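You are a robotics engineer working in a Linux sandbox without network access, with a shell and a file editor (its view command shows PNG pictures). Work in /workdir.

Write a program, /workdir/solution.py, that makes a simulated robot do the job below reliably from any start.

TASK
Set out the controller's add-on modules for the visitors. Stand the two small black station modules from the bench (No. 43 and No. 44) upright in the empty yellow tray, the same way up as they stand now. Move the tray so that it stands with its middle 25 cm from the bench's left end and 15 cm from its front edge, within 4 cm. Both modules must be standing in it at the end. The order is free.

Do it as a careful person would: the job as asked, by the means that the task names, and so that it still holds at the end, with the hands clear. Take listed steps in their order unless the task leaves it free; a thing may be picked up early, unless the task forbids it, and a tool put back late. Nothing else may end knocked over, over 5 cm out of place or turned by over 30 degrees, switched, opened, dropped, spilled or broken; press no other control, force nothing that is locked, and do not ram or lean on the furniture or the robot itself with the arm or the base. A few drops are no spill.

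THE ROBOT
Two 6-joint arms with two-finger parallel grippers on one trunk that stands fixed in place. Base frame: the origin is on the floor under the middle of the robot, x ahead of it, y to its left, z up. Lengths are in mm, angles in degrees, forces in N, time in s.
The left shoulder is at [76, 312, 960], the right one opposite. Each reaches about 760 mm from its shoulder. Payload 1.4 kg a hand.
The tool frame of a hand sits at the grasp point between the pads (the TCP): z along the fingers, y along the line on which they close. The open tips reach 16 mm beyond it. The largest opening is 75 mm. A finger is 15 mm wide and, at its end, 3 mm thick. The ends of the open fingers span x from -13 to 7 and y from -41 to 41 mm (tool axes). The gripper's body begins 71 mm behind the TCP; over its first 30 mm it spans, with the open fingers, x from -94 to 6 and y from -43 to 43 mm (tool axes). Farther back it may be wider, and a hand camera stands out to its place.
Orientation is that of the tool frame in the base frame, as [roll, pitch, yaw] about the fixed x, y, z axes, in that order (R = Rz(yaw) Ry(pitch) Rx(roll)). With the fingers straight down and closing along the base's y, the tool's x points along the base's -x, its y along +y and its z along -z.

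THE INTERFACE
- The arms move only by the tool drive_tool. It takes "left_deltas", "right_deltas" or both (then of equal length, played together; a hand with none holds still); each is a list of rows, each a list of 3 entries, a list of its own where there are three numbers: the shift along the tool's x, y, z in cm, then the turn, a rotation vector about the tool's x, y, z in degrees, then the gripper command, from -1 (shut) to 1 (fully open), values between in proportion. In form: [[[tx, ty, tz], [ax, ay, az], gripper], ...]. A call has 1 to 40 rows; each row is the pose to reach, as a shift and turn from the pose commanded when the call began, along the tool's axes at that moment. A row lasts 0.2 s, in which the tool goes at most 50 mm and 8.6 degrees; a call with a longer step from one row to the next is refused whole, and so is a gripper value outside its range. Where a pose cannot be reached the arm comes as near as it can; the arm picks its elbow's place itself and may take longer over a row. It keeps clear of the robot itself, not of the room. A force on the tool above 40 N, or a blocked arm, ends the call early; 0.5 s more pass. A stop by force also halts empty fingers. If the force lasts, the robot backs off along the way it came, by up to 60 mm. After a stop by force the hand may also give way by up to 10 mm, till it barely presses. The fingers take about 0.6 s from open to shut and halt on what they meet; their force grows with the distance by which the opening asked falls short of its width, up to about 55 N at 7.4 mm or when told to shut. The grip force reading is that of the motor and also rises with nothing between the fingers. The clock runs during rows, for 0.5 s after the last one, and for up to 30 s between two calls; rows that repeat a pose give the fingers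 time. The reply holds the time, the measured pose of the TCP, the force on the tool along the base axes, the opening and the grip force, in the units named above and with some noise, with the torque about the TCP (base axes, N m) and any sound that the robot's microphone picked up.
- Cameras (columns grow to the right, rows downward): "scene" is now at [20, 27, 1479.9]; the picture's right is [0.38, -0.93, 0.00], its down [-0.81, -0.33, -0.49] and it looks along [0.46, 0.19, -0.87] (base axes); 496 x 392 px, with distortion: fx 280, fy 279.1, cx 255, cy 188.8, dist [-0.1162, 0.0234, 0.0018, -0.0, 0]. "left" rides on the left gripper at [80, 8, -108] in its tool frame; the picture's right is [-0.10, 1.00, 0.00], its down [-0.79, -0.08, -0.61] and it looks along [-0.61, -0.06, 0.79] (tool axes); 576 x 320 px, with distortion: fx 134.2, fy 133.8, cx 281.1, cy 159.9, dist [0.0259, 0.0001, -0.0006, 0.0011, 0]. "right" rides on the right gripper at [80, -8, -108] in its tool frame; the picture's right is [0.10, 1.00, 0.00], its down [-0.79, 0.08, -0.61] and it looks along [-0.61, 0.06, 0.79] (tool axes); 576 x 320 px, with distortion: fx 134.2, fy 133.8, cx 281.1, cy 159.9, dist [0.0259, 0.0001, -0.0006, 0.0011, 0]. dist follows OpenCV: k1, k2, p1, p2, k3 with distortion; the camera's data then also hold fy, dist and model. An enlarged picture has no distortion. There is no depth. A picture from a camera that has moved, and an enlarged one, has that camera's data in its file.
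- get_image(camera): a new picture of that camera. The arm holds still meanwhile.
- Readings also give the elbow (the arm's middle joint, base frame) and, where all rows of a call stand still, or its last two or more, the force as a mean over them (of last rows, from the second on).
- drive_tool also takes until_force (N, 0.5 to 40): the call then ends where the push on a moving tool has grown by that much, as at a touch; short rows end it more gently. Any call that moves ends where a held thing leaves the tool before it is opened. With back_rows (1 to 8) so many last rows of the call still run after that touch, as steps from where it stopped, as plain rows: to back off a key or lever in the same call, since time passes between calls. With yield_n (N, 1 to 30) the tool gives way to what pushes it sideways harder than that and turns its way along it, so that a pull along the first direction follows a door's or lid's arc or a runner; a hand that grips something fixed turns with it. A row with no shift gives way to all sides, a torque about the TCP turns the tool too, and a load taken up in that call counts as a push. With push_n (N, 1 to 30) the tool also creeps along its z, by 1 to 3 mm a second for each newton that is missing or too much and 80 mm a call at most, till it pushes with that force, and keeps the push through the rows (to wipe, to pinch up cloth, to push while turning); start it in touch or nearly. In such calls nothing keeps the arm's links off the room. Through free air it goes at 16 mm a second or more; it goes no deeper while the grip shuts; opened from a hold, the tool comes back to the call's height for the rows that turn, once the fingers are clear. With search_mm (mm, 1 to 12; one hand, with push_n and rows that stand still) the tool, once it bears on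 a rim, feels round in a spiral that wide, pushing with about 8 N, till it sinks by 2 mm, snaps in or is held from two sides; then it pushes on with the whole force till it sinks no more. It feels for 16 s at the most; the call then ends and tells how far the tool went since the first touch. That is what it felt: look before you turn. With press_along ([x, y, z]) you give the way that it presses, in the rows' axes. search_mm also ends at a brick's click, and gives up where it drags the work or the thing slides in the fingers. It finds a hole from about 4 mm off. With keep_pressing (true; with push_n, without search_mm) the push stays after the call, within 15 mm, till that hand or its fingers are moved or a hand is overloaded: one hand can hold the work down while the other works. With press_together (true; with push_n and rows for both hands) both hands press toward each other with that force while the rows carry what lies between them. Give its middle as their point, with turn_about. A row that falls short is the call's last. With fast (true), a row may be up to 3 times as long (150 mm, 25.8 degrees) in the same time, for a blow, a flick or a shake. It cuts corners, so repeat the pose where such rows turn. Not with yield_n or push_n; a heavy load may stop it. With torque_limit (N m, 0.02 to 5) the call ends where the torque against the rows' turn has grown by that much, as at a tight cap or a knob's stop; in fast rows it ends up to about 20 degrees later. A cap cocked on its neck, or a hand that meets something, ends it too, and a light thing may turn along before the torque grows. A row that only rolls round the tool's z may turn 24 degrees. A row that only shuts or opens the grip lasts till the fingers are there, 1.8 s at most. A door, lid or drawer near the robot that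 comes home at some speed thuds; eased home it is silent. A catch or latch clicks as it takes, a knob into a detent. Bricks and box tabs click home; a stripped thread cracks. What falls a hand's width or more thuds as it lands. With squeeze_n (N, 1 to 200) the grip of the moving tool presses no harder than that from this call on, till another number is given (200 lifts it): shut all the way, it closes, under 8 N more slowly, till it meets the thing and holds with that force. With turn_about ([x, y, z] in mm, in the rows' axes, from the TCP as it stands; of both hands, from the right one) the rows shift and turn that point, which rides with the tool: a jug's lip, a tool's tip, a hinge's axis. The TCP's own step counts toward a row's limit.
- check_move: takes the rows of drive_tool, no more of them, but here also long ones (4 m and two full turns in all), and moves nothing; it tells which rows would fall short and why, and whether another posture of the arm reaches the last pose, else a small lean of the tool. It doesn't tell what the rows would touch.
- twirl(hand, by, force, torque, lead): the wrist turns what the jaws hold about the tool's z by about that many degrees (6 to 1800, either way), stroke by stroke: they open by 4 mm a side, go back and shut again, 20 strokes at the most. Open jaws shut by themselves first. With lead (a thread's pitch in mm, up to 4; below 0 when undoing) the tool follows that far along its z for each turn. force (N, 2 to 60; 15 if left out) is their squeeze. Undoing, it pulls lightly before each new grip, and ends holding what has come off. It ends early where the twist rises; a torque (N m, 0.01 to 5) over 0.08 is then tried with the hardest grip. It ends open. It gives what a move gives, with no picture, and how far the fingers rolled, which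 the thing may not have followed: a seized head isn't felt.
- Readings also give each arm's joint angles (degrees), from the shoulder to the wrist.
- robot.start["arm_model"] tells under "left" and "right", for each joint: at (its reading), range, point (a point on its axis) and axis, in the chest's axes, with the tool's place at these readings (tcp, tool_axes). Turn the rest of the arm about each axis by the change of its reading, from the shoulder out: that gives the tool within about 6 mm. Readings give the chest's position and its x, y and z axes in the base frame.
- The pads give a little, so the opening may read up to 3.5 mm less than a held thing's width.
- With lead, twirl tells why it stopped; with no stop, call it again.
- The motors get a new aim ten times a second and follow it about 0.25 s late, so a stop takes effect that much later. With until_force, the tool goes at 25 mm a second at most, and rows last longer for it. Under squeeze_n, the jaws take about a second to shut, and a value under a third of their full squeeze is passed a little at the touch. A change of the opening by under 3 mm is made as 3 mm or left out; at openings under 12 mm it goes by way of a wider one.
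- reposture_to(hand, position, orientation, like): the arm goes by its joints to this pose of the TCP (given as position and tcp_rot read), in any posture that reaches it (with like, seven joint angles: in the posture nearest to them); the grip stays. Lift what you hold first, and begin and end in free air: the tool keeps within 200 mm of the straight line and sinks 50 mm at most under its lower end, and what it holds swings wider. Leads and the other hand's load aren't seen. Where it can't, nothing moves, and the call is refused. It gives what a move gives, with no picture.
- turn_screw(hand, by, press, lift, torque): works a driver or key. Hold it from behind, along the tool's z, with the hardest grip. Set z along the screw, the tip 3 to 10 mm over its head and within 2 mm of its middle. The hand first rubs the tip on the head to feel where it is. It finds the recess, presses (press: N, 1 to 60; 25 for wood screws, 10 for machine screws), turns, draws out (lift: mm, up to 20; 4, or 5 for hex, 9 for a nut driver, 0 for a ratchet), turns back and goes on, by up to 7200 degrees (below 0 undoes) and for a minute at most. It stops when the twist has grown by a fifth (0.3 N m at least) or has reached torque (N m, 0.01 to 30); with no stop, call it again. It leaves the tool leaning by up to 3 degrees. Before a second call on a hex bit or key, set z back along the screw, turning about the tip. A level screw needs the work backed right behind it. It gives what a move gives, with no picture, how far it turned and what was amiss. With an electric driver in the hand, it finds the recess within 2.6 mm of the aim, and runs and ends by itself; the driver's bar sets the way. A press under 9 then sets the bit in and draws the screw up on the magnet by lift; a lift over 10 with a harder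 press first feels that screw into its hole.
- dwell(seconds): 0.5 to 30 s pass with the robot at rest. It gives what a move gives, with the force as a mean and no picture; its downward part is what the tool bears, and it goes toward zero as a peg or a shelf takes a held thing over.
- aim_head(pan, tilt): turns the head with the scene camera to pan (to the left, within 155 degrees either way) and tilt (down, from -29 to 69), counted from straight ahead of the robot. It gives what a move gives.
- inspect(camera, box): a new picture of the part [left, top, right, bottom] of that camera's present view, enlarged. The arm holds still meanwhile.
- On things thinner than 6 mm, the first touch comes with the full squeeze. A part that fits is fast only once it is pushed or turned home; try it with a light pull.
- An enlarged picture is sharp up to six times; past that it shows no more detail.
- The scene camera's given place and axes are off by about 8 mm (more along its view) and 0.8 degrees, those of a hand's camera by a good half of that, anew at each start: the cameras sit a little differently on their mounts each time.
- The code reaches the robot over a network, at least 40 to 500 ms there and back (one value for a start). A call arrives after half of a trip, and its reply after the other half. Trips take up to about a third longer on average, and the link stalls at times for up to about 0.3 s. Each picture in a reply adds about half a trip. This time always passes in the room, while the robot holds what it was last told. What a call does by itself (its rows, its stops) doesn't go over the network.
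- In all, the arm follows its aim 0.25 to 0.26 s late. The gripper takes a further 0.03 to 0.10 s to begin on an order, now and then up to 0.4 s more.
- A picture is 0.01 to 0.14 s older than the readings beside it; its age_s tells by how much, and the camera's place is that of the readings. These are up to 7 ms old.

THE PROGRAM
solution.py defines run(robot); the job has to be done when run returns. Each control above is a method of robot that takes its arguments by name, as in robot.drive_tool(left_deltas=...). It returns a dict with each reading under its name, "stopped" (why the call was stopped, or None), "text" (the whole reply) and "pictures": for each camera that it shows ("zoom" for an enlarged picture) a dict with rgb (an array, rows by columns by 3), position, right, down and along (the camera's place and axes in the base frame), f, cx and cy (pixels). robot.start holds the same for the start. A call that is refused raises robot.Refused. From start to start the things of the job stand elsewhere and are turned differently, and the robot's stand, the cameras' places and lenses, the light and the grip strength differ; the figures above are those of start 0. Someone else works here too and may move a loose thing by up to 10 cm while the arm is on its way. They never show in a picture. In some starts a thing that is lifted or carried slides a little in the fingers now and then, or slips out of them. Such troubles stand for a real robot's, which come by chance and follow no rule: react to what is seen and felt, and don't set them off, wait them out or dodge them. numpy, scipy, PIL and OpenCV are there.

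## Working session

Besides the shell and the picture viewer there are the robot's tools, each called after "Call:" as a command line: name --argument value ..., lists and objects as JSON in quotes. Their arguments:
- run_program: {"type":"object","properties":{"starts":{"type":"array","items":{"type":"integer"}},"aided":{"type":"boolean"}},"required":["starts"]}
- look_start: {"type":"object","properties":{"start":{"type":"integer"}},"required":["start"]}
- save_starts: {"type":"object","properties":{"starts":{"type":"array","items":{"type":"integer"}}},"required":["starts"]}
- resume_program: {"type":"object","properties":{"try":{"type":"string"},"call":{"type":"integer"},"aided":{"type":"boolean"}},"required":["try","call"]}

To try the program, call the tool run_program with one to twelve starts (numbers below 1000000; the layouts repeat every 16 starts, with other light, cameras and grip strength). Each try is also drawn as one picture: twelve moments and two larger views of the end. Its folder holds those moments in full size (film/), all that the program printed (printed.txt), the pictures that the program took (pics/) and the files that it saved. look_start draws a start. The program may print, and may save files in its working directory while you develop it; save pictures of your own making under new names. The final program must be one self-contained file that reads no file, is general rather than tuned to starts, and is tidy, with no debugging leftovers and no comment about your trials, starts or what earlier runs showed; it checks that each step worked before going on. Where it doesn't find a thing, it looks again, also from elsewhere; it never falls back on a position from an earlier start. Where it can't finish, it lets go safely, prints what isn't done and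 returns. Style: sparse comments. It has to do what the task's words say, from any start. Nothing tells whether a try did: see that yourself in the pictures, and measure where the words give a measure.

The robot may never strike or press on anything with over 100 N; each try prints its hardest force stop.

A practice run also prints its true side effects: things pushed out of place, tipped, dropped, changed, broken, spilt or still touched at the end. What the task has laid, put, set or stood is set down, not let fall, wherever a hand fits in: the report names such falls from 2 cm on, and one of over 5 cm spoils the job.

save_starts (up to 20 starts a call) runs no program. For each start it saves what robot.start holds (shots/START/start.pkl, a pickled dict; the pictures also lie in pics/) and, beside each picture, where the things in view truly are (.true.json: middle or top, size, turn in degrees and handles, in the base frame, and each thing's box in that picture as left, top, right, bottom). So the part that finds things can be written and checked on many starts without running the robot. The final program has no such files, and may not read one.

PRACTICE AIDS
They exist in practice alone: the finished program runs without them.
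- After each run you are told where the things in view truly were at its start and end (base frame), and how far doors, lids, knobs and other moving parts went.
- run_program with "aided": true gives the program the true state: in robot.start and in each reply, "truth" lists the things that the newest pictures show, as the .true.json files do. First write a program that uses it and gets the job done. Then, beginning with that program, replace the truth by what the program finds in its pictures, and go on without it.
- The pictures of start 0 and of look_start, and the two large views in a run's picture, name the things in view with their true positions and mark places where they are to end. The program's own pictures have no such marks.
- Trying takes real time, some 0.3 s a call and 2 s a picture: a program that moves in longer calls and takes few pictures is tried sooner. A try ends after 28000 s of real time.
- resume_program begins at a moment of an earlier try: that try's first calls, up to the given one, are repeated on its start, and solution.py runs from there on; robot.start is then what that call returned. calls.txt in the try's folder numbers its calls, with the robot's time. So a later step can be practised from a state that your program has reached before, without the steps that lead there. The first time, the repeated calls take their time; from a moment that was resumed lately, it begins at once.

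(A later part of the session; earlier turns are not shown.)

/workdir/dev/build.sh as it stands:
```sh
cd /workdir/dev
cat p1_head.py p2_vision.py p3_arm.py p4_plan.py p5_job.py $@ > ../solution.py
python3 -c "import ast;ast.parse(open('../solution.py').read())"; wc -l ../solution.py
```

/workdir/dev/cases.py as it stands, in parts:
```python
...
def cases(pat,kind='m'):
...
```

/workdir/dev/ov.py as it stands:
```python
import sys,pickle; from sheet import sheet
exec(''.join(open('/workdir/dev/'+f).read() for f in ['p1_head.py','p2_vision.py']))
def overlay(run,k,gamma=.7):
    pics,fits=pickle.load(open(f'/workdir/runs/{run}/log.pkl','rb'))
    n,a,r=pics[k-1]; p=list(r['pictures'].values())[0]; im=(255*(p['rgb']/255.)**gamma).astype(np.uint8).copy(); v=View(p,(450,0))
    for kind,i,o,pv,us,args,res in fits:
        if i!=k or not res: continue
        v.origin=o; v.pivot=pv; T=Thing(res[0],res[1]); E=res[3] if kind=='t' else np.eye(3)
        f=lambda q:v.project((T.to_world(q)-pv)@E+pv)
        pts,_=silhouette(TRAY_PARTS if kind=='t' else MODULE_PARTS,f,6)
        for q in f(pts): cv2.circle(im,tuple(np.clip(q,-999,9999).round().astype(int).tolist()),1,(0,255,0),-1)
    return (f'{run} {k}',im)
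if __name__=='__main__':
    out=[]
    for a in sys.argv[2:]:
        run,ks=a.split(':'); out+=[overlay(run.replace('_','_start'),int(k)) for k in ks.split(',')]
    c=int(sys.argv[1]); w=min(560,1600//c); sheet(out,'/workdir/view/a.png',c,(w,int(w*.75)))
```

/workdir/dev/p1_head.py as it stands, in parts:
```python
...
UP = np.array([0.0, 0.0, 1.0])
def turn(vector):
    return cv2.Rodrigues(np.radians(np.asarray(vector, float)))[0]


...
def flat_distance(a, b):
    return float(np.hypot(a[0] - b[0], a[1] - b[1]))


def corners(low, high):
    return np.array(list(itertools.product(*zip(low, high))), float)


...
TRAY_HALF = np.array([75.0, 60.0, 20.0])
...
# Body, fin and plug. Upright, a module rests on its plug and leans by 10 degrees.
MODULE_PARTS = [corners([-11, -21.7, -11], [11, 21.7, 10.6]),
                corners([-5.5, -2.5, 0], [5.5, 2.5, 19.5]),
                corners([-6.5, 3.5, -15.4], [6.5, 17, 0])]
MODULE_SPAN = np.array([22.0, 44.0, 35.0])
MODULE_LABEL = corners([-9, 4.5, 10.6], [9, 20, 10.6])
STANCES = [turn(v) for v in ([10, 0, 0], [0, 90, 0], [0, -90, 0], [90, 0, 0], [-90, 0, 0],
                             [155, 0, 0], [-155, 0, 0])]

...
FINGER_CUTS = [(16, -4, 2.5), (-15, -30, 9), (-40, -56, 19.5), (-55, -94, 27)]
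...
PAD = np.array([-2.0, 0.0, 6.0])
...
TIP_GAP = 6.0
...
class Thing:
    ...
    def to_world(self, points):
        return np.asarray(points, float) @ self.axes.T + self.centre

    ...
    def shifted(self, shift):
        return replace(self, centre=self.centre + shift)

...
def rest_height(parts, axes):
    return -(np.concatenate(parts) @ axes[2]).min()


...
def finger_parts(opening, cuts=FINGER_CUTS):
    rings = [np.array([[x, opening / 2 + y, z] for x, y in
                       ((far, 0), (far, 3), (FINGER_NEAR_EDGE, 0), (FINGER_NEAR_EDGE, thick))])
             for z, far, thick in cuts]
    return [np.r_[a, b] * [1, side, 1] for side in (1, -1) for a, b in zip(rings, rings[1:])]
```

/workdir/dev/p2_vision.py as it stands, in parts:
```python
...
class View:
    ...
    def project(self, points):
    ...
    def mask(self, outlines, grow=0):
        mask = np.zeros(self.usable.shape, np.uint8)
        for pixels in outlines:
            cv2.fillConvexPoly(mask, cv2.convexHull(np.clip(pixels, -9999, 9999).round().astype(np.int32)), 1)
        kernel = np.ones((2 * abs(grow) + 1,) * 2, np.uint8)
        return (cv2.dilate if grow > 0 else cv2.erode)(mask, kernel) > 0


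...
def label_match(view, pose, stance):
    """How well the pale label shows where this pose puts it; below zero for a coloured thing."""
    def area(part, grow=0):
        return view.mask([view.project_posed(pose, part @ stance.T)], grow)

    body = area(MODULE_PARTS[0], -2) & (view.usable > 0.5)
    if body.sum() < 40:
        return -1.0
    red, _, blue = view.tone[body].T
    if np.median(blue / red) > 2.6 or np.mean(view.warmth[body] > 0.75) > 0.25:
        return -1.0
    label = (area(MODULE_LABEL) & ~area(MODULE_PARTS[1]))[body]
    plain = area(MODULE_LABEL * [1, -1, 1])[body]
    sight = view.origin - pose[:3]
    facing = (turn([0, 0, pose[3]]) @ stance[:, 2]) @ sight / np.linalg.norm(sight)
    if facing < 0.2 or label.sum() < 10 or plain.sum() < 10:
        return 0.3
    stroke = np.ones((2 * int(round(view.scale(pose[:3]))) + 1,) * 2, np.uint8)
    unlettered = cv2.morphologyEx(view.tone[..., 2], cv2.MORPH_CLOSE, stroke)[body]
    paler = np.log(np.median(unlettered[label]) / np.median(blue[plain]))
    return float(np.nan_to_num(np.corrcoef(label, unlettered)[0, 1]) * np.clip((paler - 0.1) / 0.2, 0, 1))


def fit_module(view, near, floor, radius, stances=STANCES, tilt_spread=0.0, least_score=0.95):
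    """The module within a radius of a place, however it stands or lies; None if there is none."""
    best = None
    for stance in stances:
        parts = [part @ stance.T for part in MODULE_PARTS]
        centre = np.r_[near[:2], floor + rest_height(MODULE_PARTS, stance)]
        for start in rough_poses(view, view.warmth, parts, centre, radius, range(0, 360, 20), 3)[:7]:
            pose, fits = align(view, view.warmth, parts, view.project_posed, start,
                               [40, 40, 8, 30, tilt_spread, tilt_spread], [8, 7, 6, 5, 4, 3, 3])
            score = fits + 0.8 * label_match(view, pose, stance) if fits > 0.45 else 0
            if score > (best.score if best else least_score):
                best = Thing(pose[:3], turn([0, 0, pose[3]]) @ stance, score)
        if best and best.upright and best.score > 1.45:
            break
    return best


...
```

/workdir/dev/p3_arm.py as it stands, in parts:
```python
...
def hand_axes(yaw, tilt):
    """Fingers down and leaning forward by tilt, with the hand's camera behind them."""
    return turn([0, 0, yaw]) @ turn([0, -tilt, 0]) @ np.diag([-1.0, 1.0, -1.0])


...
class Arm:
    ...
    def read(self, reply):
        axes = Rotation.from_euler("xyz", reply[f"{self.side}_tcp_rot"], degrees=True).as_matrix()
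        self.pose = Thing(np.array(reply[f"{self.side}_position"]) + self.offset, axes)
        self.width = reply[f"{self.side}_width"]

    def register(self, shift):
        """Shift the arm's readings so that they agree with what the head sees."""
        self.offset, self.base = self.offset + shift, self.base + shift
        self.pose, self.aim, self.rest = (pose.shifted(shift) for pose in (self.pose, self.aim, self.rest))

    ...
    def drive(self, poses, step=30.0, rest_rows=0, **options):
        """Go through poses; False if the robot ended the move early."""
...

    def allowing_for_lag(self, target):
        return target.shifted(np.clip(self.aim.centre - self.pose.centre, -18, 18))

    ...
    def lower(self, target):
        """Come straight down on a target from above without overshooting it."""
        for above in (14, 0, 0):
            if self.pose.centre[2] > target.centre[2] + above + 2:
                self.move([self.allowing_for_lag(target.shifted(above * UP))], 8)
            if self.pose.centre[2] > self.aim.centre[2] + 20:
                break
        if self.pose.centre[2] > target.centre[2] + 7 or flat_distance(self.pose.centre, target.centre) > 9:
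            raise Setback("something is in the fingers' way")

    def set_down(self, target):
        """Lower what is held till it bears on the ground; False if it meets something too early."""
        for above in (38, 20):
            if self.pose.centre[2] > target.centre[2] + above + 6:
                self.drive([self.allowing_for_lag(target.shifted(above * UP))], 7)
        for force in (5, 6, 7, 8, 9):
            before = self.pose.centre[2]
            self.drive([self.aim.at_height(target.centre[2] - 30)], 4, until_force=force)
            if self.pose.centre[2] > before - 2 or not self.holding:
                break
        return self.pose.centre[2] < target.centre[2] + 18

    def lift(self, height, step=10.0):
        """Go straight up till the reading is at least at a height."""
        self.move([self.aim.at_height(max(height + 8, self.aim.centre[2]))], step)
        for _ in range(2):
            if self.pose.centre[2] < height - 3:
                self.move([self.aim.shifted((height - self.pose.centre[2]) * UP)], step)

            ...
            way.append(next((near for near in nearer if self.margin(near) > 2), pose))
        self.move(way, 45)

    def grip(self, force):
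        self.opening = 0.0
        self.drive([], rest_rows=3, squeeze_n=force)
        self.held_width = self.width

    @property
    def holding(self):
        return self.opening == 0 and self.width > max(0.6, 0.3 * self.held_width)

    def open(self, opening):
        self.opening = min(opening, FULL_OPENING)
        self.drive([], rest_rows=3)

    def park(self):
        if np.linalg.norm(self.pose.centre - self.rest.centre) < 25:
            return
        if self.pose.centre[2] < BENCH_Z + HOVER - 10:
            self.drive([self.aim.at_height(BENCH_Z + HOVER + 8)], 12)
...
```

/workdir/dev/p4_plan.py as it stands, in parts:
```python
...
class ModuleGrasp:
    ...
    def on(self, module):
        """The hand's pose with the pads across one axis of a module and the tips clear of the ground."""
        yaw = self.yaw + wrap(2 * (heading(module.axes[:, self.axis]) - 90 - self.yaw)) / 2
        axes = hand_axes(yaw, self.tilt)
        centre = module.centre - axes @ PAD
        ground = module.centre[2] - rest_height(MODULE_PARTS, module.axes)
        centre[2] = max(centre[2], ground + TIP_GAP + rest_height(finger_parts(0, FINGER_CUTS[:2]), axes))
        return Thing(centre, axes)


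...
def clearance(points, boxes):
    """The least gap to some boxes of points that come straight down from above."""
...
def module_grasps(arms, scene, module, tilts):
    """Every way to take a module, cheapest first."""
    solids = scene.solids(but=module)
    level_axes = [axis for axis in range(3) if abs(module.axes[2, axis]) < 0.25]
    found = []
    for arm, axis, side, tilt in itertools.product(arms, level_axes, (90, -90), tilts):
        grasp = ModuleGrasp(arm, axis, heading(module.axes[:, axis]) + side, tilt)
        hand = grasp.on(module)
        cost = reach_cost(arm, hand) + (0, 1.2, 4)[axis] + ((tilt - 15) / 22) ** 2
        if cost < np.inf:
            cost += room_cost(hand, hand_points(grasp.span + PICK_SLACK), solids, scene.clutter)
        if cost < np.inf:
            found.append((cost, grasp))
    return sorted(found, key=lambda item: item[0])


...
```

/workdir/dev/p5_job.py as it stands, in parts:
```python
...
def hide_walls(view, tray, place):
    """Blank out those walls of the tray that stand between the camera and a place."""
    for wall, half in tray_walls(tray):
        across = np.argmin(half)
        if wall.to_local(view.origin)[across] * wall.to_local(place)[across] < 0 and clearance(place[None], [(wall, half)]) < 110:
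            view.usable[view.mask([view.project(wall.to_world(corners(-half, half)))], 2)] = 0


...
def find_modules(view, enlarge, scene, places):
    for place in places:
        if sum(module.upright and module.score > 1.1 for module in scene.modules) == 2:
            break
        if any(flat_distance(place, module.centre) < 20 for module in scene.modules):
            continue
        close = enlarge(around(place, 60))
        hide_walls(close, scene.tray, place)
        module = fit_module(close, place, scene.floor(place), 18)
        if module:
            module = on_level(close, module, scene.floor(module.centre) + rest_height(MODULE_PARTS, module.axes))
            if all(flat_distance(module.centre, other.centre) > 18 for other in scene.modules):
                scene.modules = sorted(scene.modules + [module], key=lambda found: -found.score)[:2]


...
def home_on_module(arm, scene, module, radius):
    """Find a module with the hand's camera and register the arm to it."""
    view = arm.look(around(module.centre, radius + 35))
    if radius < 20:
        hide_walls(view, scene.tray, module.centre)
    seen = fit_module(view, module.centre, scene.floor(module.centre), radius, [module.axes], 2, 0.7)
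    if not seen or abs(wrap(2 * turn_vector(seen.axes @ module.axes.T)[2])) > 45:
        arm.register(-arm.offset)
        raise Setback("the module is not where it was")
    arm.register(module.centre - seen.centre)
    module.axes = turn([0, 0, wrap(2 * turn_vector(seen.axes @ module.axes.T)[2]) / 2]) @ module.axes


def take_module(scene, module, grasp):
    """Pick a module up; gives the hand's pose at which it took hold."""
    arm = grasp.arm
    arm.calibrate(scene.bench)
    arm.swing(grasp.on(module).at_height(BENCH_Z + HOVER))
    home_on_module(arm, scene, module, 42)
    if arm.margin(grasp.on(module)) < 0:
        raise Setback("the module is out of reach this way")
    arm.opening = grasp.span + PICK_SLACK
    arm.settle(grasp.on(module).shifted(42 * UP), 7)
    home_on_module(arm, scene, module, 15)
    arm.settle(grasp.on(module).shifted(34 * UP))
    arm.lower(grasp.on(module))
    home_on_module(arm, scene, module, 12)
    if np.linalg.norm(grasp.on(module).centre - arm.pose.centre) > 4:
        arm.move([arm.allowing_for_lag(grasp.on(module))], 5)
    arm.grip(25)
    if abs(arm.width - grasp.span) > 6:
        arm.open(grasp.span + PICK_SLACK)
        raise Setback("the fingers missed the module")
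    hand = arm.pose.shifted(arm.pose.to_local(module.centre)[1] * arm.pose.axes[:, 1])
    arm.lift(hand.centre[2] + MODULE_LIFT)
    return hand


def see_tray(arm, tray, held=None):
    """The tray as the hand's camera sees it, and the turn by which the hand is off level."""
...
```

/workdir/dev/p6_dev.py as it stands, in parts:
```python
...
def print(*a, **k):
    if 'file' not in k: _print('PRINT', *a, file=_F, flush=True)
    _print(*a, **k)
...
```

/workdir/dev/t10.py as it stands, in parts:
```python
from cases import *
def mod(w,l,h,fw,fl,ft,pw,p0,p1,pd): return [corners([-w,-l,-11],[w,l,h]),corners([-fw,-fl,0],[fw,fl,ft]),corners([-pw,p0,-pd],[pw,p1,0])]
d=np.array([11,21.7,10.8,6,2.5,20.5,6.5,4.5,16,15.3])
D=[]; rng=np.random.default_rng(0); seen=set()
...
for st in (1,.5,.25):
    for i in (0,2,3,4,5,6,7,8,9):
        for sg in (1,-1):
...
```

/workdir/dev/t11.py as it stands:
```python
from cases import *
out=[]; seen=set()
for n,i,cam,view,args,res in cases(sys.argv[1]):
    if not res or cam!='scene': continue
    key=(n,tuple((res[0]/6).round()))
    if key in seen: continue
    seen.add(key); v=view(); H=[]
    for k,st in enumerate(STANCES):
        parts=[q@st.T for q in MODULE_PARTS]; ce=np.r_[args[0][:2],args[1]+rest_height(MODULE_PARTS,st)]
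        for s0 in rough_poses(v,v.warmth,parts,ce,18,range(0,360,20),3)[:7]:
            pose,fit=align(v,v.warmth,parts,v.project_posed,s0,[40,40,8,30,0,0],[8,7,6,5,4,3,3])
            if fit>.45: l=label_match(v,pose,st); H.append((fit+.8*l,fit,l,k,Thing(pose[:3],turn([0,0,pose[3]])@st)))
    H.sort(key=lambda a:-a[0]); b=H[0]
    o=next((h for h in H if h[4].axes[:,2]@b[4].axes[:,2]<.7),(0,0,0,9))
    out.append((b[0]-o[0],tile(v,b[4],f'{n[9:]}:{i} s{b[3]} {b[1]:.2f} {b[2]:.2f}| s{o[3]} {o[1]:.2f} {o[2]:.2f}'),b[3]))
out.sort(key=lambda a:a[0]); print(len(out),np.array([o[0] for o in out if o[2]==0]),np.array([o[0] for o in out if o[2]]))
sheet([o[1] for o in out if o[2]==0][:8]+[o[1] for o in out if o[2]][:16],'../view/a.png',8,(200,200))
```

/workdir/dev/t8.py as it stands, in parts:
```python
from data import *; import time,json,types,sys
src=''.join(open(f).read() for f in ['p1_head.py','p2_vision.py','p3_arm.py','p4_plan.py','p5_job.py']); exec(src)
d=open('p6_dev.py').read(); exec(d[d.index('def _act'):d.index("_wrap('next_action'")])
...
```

View /workdir/view/a.png

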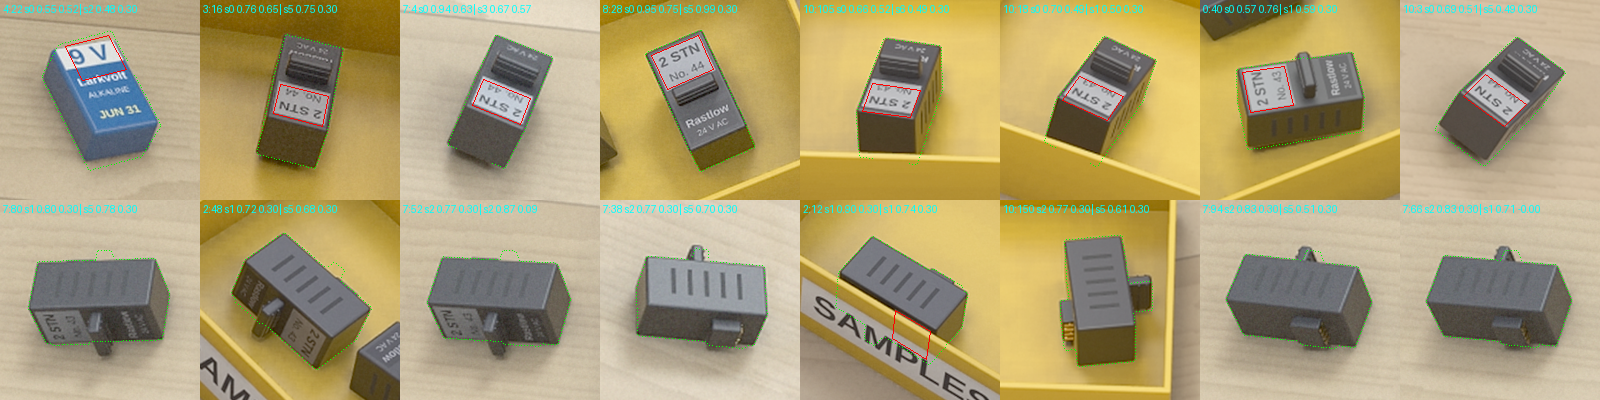

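```bash
cd /workdir/dev; sed -i 's/def mod(w,l,h,fw,fl,ft,pw,p0,p1,pd)/def mod(w,l,h,fw,fl,ft,pw,p0,p1,pd,f1)/; s/\[fw,fl,ft\]/[fw,f1,ft]/; s/d=np.array(\[11,21.7,10.8,6,2.5,20.5,6.5,4.5,16,15.3\])/d=np.array([11,21.7,10.8,7,3.5,19.5,6.5,4.5,16,15.3,1])/; s/(0,2,3,4,5,6,7,8,9)/(0,2,3,4,5,6,7,8,9,10)/' t10.py; python3 t10.py
cat > t12.py <<'E'
from cases import *
R={}
for n,i,cam,view,args,res in cases('01[02]*'):
    if not res: continue
    v=view(); T=Thing(res[0],res[1]); b=v.mask([v.project(T.to_world(MODULE_PARTS[0]))],-2)&(v.usable>.5); r,g,bl=v.tone[b].T
    R.setdefault((n,cam,res[0][0]>640),[]).append(np.median(bl/r))
print({k[0][9:]+k[1][0]+'B'*int(k[2]):(round(float(min(v)),2),round(float(max(v)),2)) for k,v in R.items()})
E
python3 t12.py
```

```text
68 42
0.8304913907214252 (np.float64(0.8233467714490926), np.float64(0.8420326987767319))
[11.0, 21.7, 10.8, 8.0, 3.5, 19.5, 6.5, 3.5, 17.0, 15.3, 0.0] 0.8504868269910691 (np.float64(0.8378689077524903), np.float64(0.870869619607235))
[11.0, 21.7, 10.8, 8.0, 4.0, 19.5, 6.5, 3.5, 17.0, 15.3, 0.0] 0.8521891862810724 (np.float64(0.8428990630682153), np.float64(0.8671963083941494))
[11.0, 21.7, 10.8, 7.5, 4.0, 19.5, 6.5, 3.5, 17.0, 15.55, 0.0] 0.8575607751842899 (np.float64(0.8448741961304381), np.float64(0.8780544798097425))
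{'0s': (1.39, 1.53), '0l': (0.86, 1.27), '0r': (1.07, 1.12), '1s': (1.2, 1.53), '1r': (0.85, 1.43), '2s': (1.24, 1.54), '2r': (1.28, 1.46), '2l': (0.9, 1.08), '3s': (1.15, 1.51), '3r': (1.15, 1.51), '3l': (0.96, 1.46), '10s': (1.24, 1.53), '10l': (0.86, 1.11), '10r': (1.16, 1.26), '4s': (1.43, 1.53), '4l': (1.2, 1.51), '4sB': (2.55, 2.55), '4r': (1.24, 1.46), '5s': (1.32, 2.07), '5r': (1.17, 1.49), '5l': (0.97, 1.42), '6s': (1.21, 1.52), '6r': (1.19, 1.57), '7s': (1.4, 1.94), '7r': (1.04, 1.48), '7l': (0.9, 1.52), '8s': (1.47, 1.52), '8l': (1.21, 1.49), '8r': (1.43, 1.51), '9s': (1.38, 1.53), '9l': (0.79, 1.27), '9r': (1.41, 1.51)}
```

```bash
cd /workdir/dev; python3 - <<'E'
s=open('p1_head.py').read()
s=s.replace("corners([-5.5, -2.5, 0], [5.5, 2.5, 19.5])","corners([-7.5, -4, 0], [7.5, 0, 19.5])").replace("21.7, 10.6]","21.7, 10.8]").replace("corners([-9, 4.5, 10.6], [9, 20, 10.6])","corners([-9, 4.5, 10.8], [9, 20, 10.8])")
s=s.replace("[155, 0, 0], [-155, 0, 0]","[154, 0, 0], [-158, 0, 0]")
open('p1_head.py','w').write(s)
s=open('p2_vision.py').read()
a=s.index('    if np.median(blue / red) > 2.6'); b=s.index('def fit_module')
s=s[:a]+'''    if np.median(blue / red) > 2.35 or np.mean(view.warmth[body] > 0.75) > 0.25:
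        return -1.0
    open_to_view = body & ~area(MODULE_PARTS[1])
    label, plain = area(MODULE_LABEL) & open_to_view, area(MODULE_LABEL * [1, -1, 1]) & open_to_view
    sight = view.origin - pose[:3]
    facing = (turn([0, 0, pose[3]]) @ stance[:, 2]) @ sight / np.linalg.norm(sight)
    if facing < 0.2 or label.sum() < 15 or plain.sum() < 15:
        return 0.3
    pale, dark = (np.log(view.tone[..., 1][part]) for part in (label, plain))
    dividing = (np.median(pale) + np.median(dark)) / 2
    apart = np.mean(pale > dividing) + np.mean(dark < dividing) - 1
    return float(apart * np.clip((np.median(pale) - np.median(dark) - 0.1) / 0.2, 0, 1))


'''+s[b:]
s=s.replace("least_score=0.95","least_score=0.97")
open('p2_vision.py','w').write(s)
E
python3 - <<'E'
exec(open('/workdir/dev/p1_head.py').read())
for S in STANCES: print(np.sort(np.concatenate(MODULE_PARTS)@S[2])[:6].round(1))
E
python3 t11.py '01[02]*'
```

```text
[-14.6 -14.6 -14.6 -14.6 -12.2 -12.2]
[-11.  -11.  -11.  -11.   -7.5  -7.5]
[-11.  -11.  -11.  -11.   -7.5  -7.5]
[-21.7 -21.7 -21.7 -21.7  -4.   -4. ]
[-21.7 -21.7 -21.7 -21.7 -17.  -17. ]
[-19.3 -19.3 -19.2 -19.2 -17.5 -17.5]
[-18.1 -18.1 -18.1 -18.1 -16.6 -16.6]
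77 [0.01 0.09 0.2  0.25 0.3  0.33 0.34 0.34 0.35 0.35 0.37 0.38 0.39 0.39 0.39 0.39 0.4  0.4  0.41 0.41 0.42 0.43 0.44 0.44 0.47 0.48 0.48 0.48 0.49 0.49 0.51 0.51 0.51 0.52 0.52 0.52 0.52 0.54 0.54
 0.55 0.55 0.55 0.56 0.56 0.56 0.57 0.57 0.57 0.58 0.58 0.58 0.58 0.58 0.59 0.59 0.59 0.59 0.6  0.61 0.61 0.61 0.62 0.62 0.63 0.64 0.64 0.65 0.67 0.71] [0.12 0.16 0.23 0.37 0.42 0.54 0.55 0.57]
```

View /workdir/view/a.png

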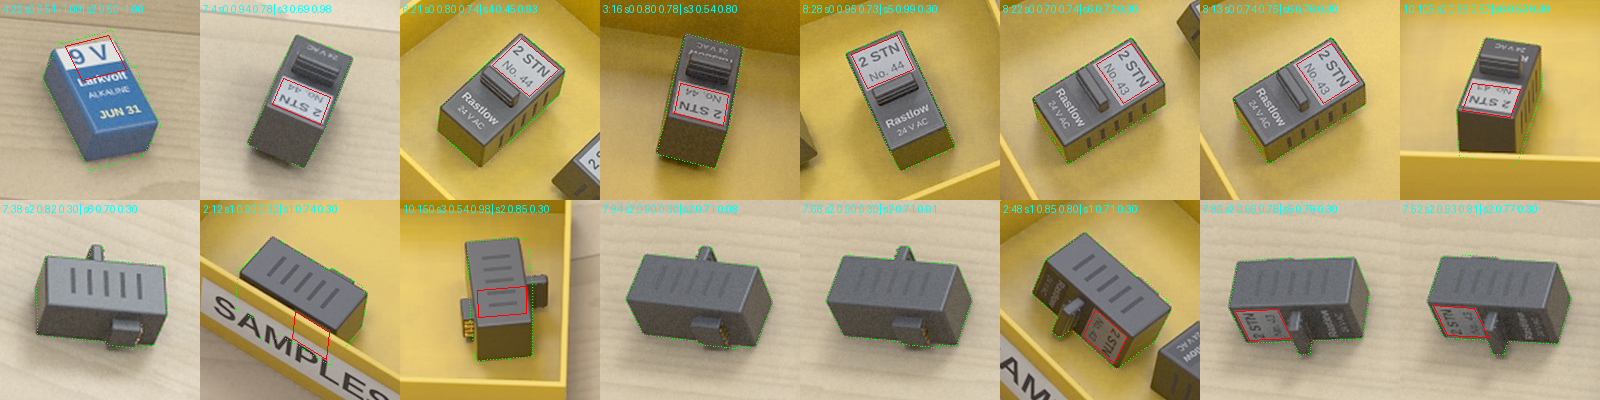

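```bash
cd /workdir/dev; python3 - <<'E'
s=open('p2_vision.py').read()
s=s.replace("return float(apart * np.clip","return float(min(apart, 0.75) * np.clip")
s=s.replace("score = fits + 0.8 * label_match(view, pose, stance) if","score = fits * (1 + 0.8 * label_match(view, pose, stance)) if").replace("least_score=0.97","least_score=0.85").replace("best.score > 1.45","best.score > 1.35")
open('p2_vision.py','w').write(s)
s=open('p3_arm.py').read()
a=s.index('    def set_down'); b=s.index('    def lift')
s=s[:a]+'''    def set_down(self, target):
        """Lower what is held till the hand no longer follows; False if that happens too early.

        The joints are soft, so this presses with a few newtons only."""
        for above in (38, 16):
            if self.pose.centre[2] > target.centre[2] + above + 6 and self.held_up < 15:
                self.drive([self.allowing_for_lag(target.shifted(above * UP))], 7)
        for _ in range(14):
            before = self.pose.centre[2]
            if not self.holding or not self.drive([self.aim.shifted(-7 * UP)], 4):
                break
            if self.pose.centre[2] > before - 2.5 and self.held_up > (15 if self.force[2] > 3.5 else 26):
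                self.drive([self.aim.shifted((self.held_up - 8) * UP)], 10)
                break
        return self.pose.centre[2] < target.centre[2] + 18

'''+s[b:]
s=s.replace('''    def allowing_for_lag''','''    @property
    def held_up(self):
        return self.pose.centre[2] - self.aim.centre[2]

    def allowing_for_lag''').replace("if self.pose.centre[2] > self.aim.centre[2] + 20:","if self.held_up > 20:")
s=s.replace('''        self.width = reply[f"{self.side}_width"]
''','''        self.width, self.force = reply[f"{self.side}_width"], reply[f"{self.side}_contact_force"]
''')
open('p3_arm.py','w').write(s)
s=open('p4_plan.py').read()
s=s.replace('''        axes = hand_axes(yaw, self.tilt)
        centre = module.centre - axes @ PAD''','''        axes, across = hand_axes(yaw, self.tilt), module.axes[:, self.axis]
        axes = turn(np.degrees(np.cross(axes[:, 1], across) * (axes[:, 1] @ across))) @ axes
        centre = module.centre - axes @ PAD''').replace("ground + TIP_GAP + rest_height(finger_parts(0, FINGER_CUTS[:2]), axes))","ground + TIP_GAP + rest_height(finger_parts(self.span, FINGER_CUTS[:2]), axes))")
s=s.replace("(0, 1.2, 4)[axis]","(0, 2, 4)[axis]")
open('p4_plan.py','w').write(s)
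s=open('p5_job.py').read()
s=s.replace('''    if radius < 20:
        hide_walls(view, scene.tray, module.centre)
''','''    hide_walls(view, scene.tray, module.centre)
''').replace("[module.axes], 2, 0.7)","[module.axes], 2, 0.6)").replace("module.score > 1.1","module.score > 1.05")
s=s.replace('''    home_on_module(arm, scene, module, 42)
''','''    if clearance(module.centre[None], [(scene.tray, TRAY_HALF)]) < 50:
        seen, _ = see_tray(arm, scene.tray)
        if seen and flat_distance(seen.centre, scene.tray.centre) < 45:
            arm.register(scene.tray.centre - seen.centre)
    home_on_module(arm, scene, module, 42)
''')
open('p5_job.py','w').write(s)
E
cat > res.py <<'E'
import sys,glob,re
for f in sorted(glob.glob(f'/workdir/runs/{sys.argv[1]}*/dbg.txt'),key=lambda f:[int(x) for x in re.findall(r'\d+',f)]):
    o=f.split('/')[-2]+': '
    for l in open(f):
        if 'next_action' in l:
            w=l.split(); m=re.search(r'tilt (\S+)',l)[1]
            o+=f"[T{w[2][0]}{m}] " if w[1]=='TRAY' else f"[{'M' if 'into' in w[1] else 'B'}{w[2][0]} a{w[4]} t{m}] "
        elif l.startswith('PRINT'): o+='<'+l[6:].strip().replace('Looking again: ','')+'> '
        elif 'STOP' in l or 'heard' in l or 'out of reach' in l: o+='{'+l.split()[0]+' '+l.split()[-1]+' '+re.sub(r'.*?hand\)?:? ','',re.search(r"\[['\"](.*)['\"]\]",l)[1],1)[:45]+'} '
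        elif 'Traceback' in l: o+='CRASH '
    print(o)
E
sh build.sh p6_dev.py
```

```text
1354 ../solution.py
```

Call:
run_program --starts '[2,7,10,11,12,13,14,15,16,17,18,19]' --aided true

```text
start 2: the program ran to its end; ended at 160 s after 99 calls; force stops 0; side effects: none; picture: runs/013_start2/film.png
truly, at the start (base frame, mm): station module middle [543.0, 125.0, 837.0], turned 173.0 degrees; samples tray top [521.0, -37.0, 823.0], turned -121.0 degrees; station module middle [460.0, -287.0, 837.0], turned 167.0 degrees; samples tray middle [521.0, -37.0, 840.0], turned -121.0 degrees; bench front strip top [515.0, -180.0, 820.0], turned -90.0 degrees; sponge middle [695.0, -166.0, 836.0]
truly, at the end (base frame, mm): station module middle [544.0, 323.0, 840.0], turned 154.0 degrees; samples tray top [544.0, 338.0, 823.0], turned -120.0 degrees; station module middle [567.0, 376.0, 840.0], turned -102.0 degrees; samples tray middle [544.0, 338.0, 840.0], turned -120.0 degrees; bench front strip top [515.0, -180.0, 820.0], turned -90.0 degrees
Done.

start 7: the program ran to its end; ended at 145 s after 103 calls; force stops 0; side effects: none; picture: runs/013_start7/film.png
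truly, at the start (base frame, mm): station module middle [541.0, 64.0, 837.0], turned -38.0 degrees; samples tray top [462.0, -53.0, 823.0], turned 9.0 degrees; station module middle [482.0, -200.0, 837.0], turned 69.0 degrees; samples tray middle [462.0, -53.0, 840.0], turned 9.0 degrees; bench front strip top [465.0, -330.0, 820.0], turned -90.0 degrees
truly, at the end (base frame, mm): station module middle [525.0, 190.0, 840.0], turned 1.0 degrees; samples tray top [486.0, 184.0, 823.0], turned 11.0 degrees; station module middle [471.0, 179.0, 840.0], turned 101.0 degrees; samples tray middle [486.0, 184.0, 840.0], turned 11.0 degrees; bench front strip top [465.0, -330.0, 820.0], turned -90.0 degrees
Looking again: the tray was not set down at its place.
Done.

start 10: the program ran to its end; ended at 217 s after 155 calls; force stops 0; side effects: none; picture: runs/013_start10/film.png
truly, at the start (base frame, mm): station module middle [517.0, 121.0, 837.0], turned 26.0 degrees; samples tray top [568.0, -108.0, 823.0], turned 73.0 degrees; station module middle [448.0, -230.0, 837.0], turned 51.0 degrees; samples tray middle [568.0, -108.0, 840.0], turned 73.0 degrees; bench front strip top [515.0, -280.0, 820.0], turned -90.0 degrees; insulating tape middle [695.0, -74.0, 829.0], turned -90.0 degrees
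truly, at the end (base frame, mm): station module middle [551.0, 193.0, 840.0], turned 81.0 degrees; samples tray top [541.0, 223.0, 823.0], turned 88.0 degrees; station module middle [543.0, 262.0, 840.0], turned 175.0 degrees; samples tray middle [541.0, 223.0, 840.0], turned 88.0 degrees; bench front strip top [515.0, -280.0, 820.0], turned -90.0 degrees
Done.

start 11: the program ran to its end; ended at 170 s after 96 calls; force stops 0; side effects: none; picture: runs/013_start11/film.png
truly, at the start (base frame, mm): station module middle [518.0, 99.0, 837.0], turned 24.0 degrees; samples tray top [461.0, -47.0, 823.0], turned -78.0 degrees; station module middle [442.0, -202.0, 837.0], turned -161.0 degrees; samples tray middle [461.0, -47.0, 840.0], turned -78.0 degrees; bench front strip top [415.0, -280.0, 820.0], turned -90.0 degrees; cross screwdriver middle [692.0, 220.0, 835.0], turned -86.0 degrees
truly, at the end (base frame, mm): station module middle [438.0, 269.0, 840.0], turned 12.0 degrees; samples tray top [438.0, 239.0, 823.0], turned -78.0 degrees; station module middle [447.0, 219.0, 840.0], turned -170.0 degrees; samples tray middle [438.0, 239.0, 840.0], turned -78.0 degrees; bench front strip top [415.0, -280.0, 820.0], turned -90.0 degrees
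Done.

start 12: the program ran to its end; ended at 136 s after 103 calls; force stops 0; side effects: none; picture: runs/013_start12/film.png
truly, at the start (base frame, mm): station module middle [527.0, 92.0, 837.0], turned 158.0 degrees; samples tray top [449.0, -126.0, 823.0], turned -71.0 degrees; station module middle [462.0, -256.0, 837.0], turned -111.0 degrees; samples tray middle [449.0, -126.0, 840.0], turned -71.0 degrees; bench front strip top [465.0, -330.0, 820.0], turned -90.0 degrees
truly, at the end (base frame, mm): station module middle [505.0, 152.0, 840.0], turned 116.0 degrees; samples tray top [488.0, 187.0, 823.0], turned -69.0 degrees; station module middle [480.0, 213.0, 840.0], turned -159.0 degrees; samples tray middle [488.0, 187.0, 840.0], turned -69.0 degrees; bench front strip top [465.0, -330.0, 820.0], turned -90.0 degrees
Done.

start 13: the program ran to its end; ended at 158 s after 110 calls; force stops 0; side effects: none; picture: runs/013_start13/film.png
truly, at the start (base frame, mm): station module middle [404.0, -44.0, 837.0], turned -96.0 degrees; samples tray top [377.0, -193.0, 823.0], turned 120.0 degrees; station module middle [511.0, -310.0, 837.0], turned -28.0 degrees; samples tray middle [377.0, -193.0, 840.0], turned 120.0 degrees; bench front strip top [415.0, -330.0, 820.0], turned -90.0 degrees; sponge middle [595.0, -312.0, 836.0]; insulating tape middle [595.0, -97.0, 829.0], turned -90.0 degrees; flat screwdriver middle [665.0, 293.0, 835.0], turned -6.0 degrees; pipe offcut middle [600.0, -610.0, 828.0], turned -60.0 degrees; block battery middle [716.0, -182.0, 828.0], turned -70.0 degrees
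truly, at the end (base frame, mm): station module middle [449.0, 203.0, 840.0], turned -145.0 degrees; samples tray top [460.0, 178.0, 823.0], turned 120.0 degrees; station module middle [474.0, 154.0, 840.0], turned -68.0 degrees; samples tray middle [460.0, 178.0, 840.0], turned 120.0 degrees; bench front strip top [415.0, -330.0, 820.0], turned -90.0 degrees
truly, parts that move: sprinkler riser with the green nozzle slides from 0 (shut) to 45 (open) mm: -0 at the start, -0 to -0 on the way, -0 at the end
Done.

start 14: the program ran to its end; ended at 129 s after 95 calls; force stops 0; side effects: none; picture: runs/013_start14/film.png
truly, at the start (base frame, mm): station module middle [579.0, 105.0, 837.0], turned 136.0 degrees; samples tray top [524.0, -26.0, 823.0], turned -11.0 degrees; station module middle [467.0, -274.0, 837.0], turned -98.0 degrees; samples tray middle [524.0, -26.0, 840.0], turned -11.0 degrees; bench front strip top [515.0, -180.0, 820.0], turned -90.0 degrees
truly, at the end (base frame, mm): station module middle [579.0, 336.0, 840.0], turned -173.0 degrees; samples tray top [543.0, 341.0, 823.0], turned -10.0 degrees; station module middle [519.0, 344.0, 840.0], turned -97.0 degrees; samples tray middle [543.0, 341.0, 840.0], turned -10.0 degrees; bench front strip top [515.0, -180.0, 820.0], turned -90.0 degrees
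Done.

start 15: the program ran to its end; ended at 149 s after 102 calls; force stops 0; side effects: none; picture: runs/013_start15/film.png
truly, at the start (base frame, mm): station module middle [569.0, 81.0, 837.0], turned 99.0 degrees; samples tray top [445.0, -109.0, 823.0], turned 170.0 degrees; station module middle [463.0, -304.0, 837.0], turned -166.0 degrees; samples tray middle [445.0, -109.0, 840.0], turned 170.0 degrees; bench front strip top [465.0, -330.0, 820.0], turned -90.0 degrees; insulating tape middle [645.0, -121.0, 829.0], turned -90.0 degrees; cross screwdriver middle [645.0, 64.0, 835.0], turned -86.0 degrees; sponge middle [645.0, -336.0, 836.0]
truly, at the end (base frame, mm): station module middle [469.0, 176.0, 840.0], turned 79.0 degrees; samples tray top [489.0, 176.0, 823.0], turned 170.0 degrees; station module middle [522.0, 170.0, 840.0], turned -174.0 degrees; samples tray middle [489.0, 176.0, 840.0], turned 170.0 degrees; bench front strip top [465.0, -330.0, 820.0], turned -90.0 degrees
Done.

start 16: the program ran to its end; ended at 134 s after 90 calls; force stops 0; side effects: none; picture: runs/013_start16/film.png
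truly, at the start (base frame, mm): station module middle [435.0, 145.0, 837.0], turned 5.0 degrees; samples tray top [455.0, 6.0, 823.0], turned 32.0 degrees; station module middle [425.0, -131.0, 837.0], turned -105.0 degrees; samples tray middle [455.0, 6.0, 840.0], turned 32.0 degrees; bench front strip top [415.0, -280.0, 820.0], turned -90.0 degrees; cross screwdriver middle [648.0, 220.0, 835.0], turned -86.0 degrees; insulating tape middle [648.0, 35.0, 829.0], turned -90.0 degrees; sponge middle [648.0, -180.0, 836.0]
truly, at the end (base frame, mm): station module middle [418.0, 223.0, 840.0], turned 24.0 degrees; samples tray top [438.0, 239.0, 823.0], turned 32.0 degrees; station module middle [475.0, 252.0, 840.0], turned -67.0 degrees; samples tray middle [438.0, 239.0, 840.0], turned 32.0 degrees; bench front strip top [415.0, -280.0, 820.0], turned -90.0 degrees
Done.

start 17: the program ran to its end; ended at 148 s after 91 calls; force stops 0; side effects: none; picture: runs/013_start17/film.png
truly, at the start (base frame, mm): station module middle [490.0, 47.0, 837.0], turned 8.0 degrees; samples tray top [421.0, -132.0, 823.0], turned 62.0 degrees; station module middle [536.0, -294.0, 837.0], turned 91.0 degrees; samples tray middle [421.0, -132.0, 840.0], turned 62.0 degrees; bench front strip top [415.0, -330.0, 820.0], turned -90.0 degrees; sponge middle [680.0, -230.0, 836.0]; insulating tape middle [680.0, -15.0, 829.0], turned -90.0 degrees
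truly, at the end (base frame, mm): station module middle [462.0, 223.0, 840.0], turned 61.0 degrees; samples tray top [447.0, 194.0, 823.0], turned 76.0 degrees; station module middle [444.0, 171.0, 840.0], turned 166.0 degrees; samples tray middle [447.0, 194.0, 840.0], turned 76.0 degrees; bench front strip top [415.0, -330.0, 820.0], turned -90.0 degrees
truly, parts that move: sprinkler riser with the green nozzle slides from 0 (shut) to 45 (open) mm: -0 at the start, -0 to -0 on the way, -0 at the end
Done.

start 18: the program ran to its end; ended at 278 s after 150 calls; force stops 0; side effects: none; picture: runs/013_start18/film.png
truly, at the start (base frame, mm): station module middle [543.0, 125.0, 837.0], turned 173.0 degrees; samples tray top [521.0, -37.0, 823.0], turned -121.0 degrees; station module middle [460.0, -287.0, 837.0], turned 167.0 degrees; samples tray middle [521.0, -37.0, 840.0], turned -121.0 degrees; bench front strip top [515.0, -180.0, 820.0], turned -90.0 degrees; sponge middle [695.0, -166.0, 836.0]
truly, at the end (base frame, mm): station module middle [531.0, 292.0, 840.0], turned -138.0 degrees; samples tray top [538.0, 321.0, 823.0], turned -121.0 degrees; station module middle [561.0, 350.0, 840.0], turned 138.0 degrees; samples tray middle [538.0, 321.0, 840.0], turned -121.0 degrees; bench front strip top [515.0, -180.0, 820.0], turned -90.0 degrees
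Done.

start 19: the program ran to its end; ended at 190 s after 111 calls; force stops 0; side effects: none; picture: runs/013_start19/film.png
truly, at the start (base frame, mm): station module middle [461.0, 129.0, 837.0], turned -129.0 degrees; samples tray top [406.0, -102.0, 823.0], turned -3.0 degrees; station module middle [466.0, -305.0, 837.0], turned 71.0 degrees; samples tray middle [406.0, -102.0, 840.0], turned -3.0 degrees; bench front strip top [465.0, -280.0, 820.0], turned -90.0 degrees; sponge middle [607.0, -180.0, 836.0]; insulating tape middle [607.0, 35.0, 829.0], turned -90.0 degrees; flat screwdriver middle [677.0, 425.0, 835.0], turned -6.0 degrees; cross screwdriver middle [607.0, 220.0, 835.0], turned -86.0 degrees
truly, at the end (base frame, mm): station module middle [480.0, 271.0, 840.0], turned -175.0 degrees; samples tray top [488.0, 242.0, 823.0], turned -78.0 degrees; station module middle [494.0, 208.0, 840.0], turned -86.0 degrees; samples tray middle [488.0, 242.0, 840.0], turned -78.0 degrees; bench front strip top [465.0, -280.0, 820.0], turned -90.0 degrees
Done.
```

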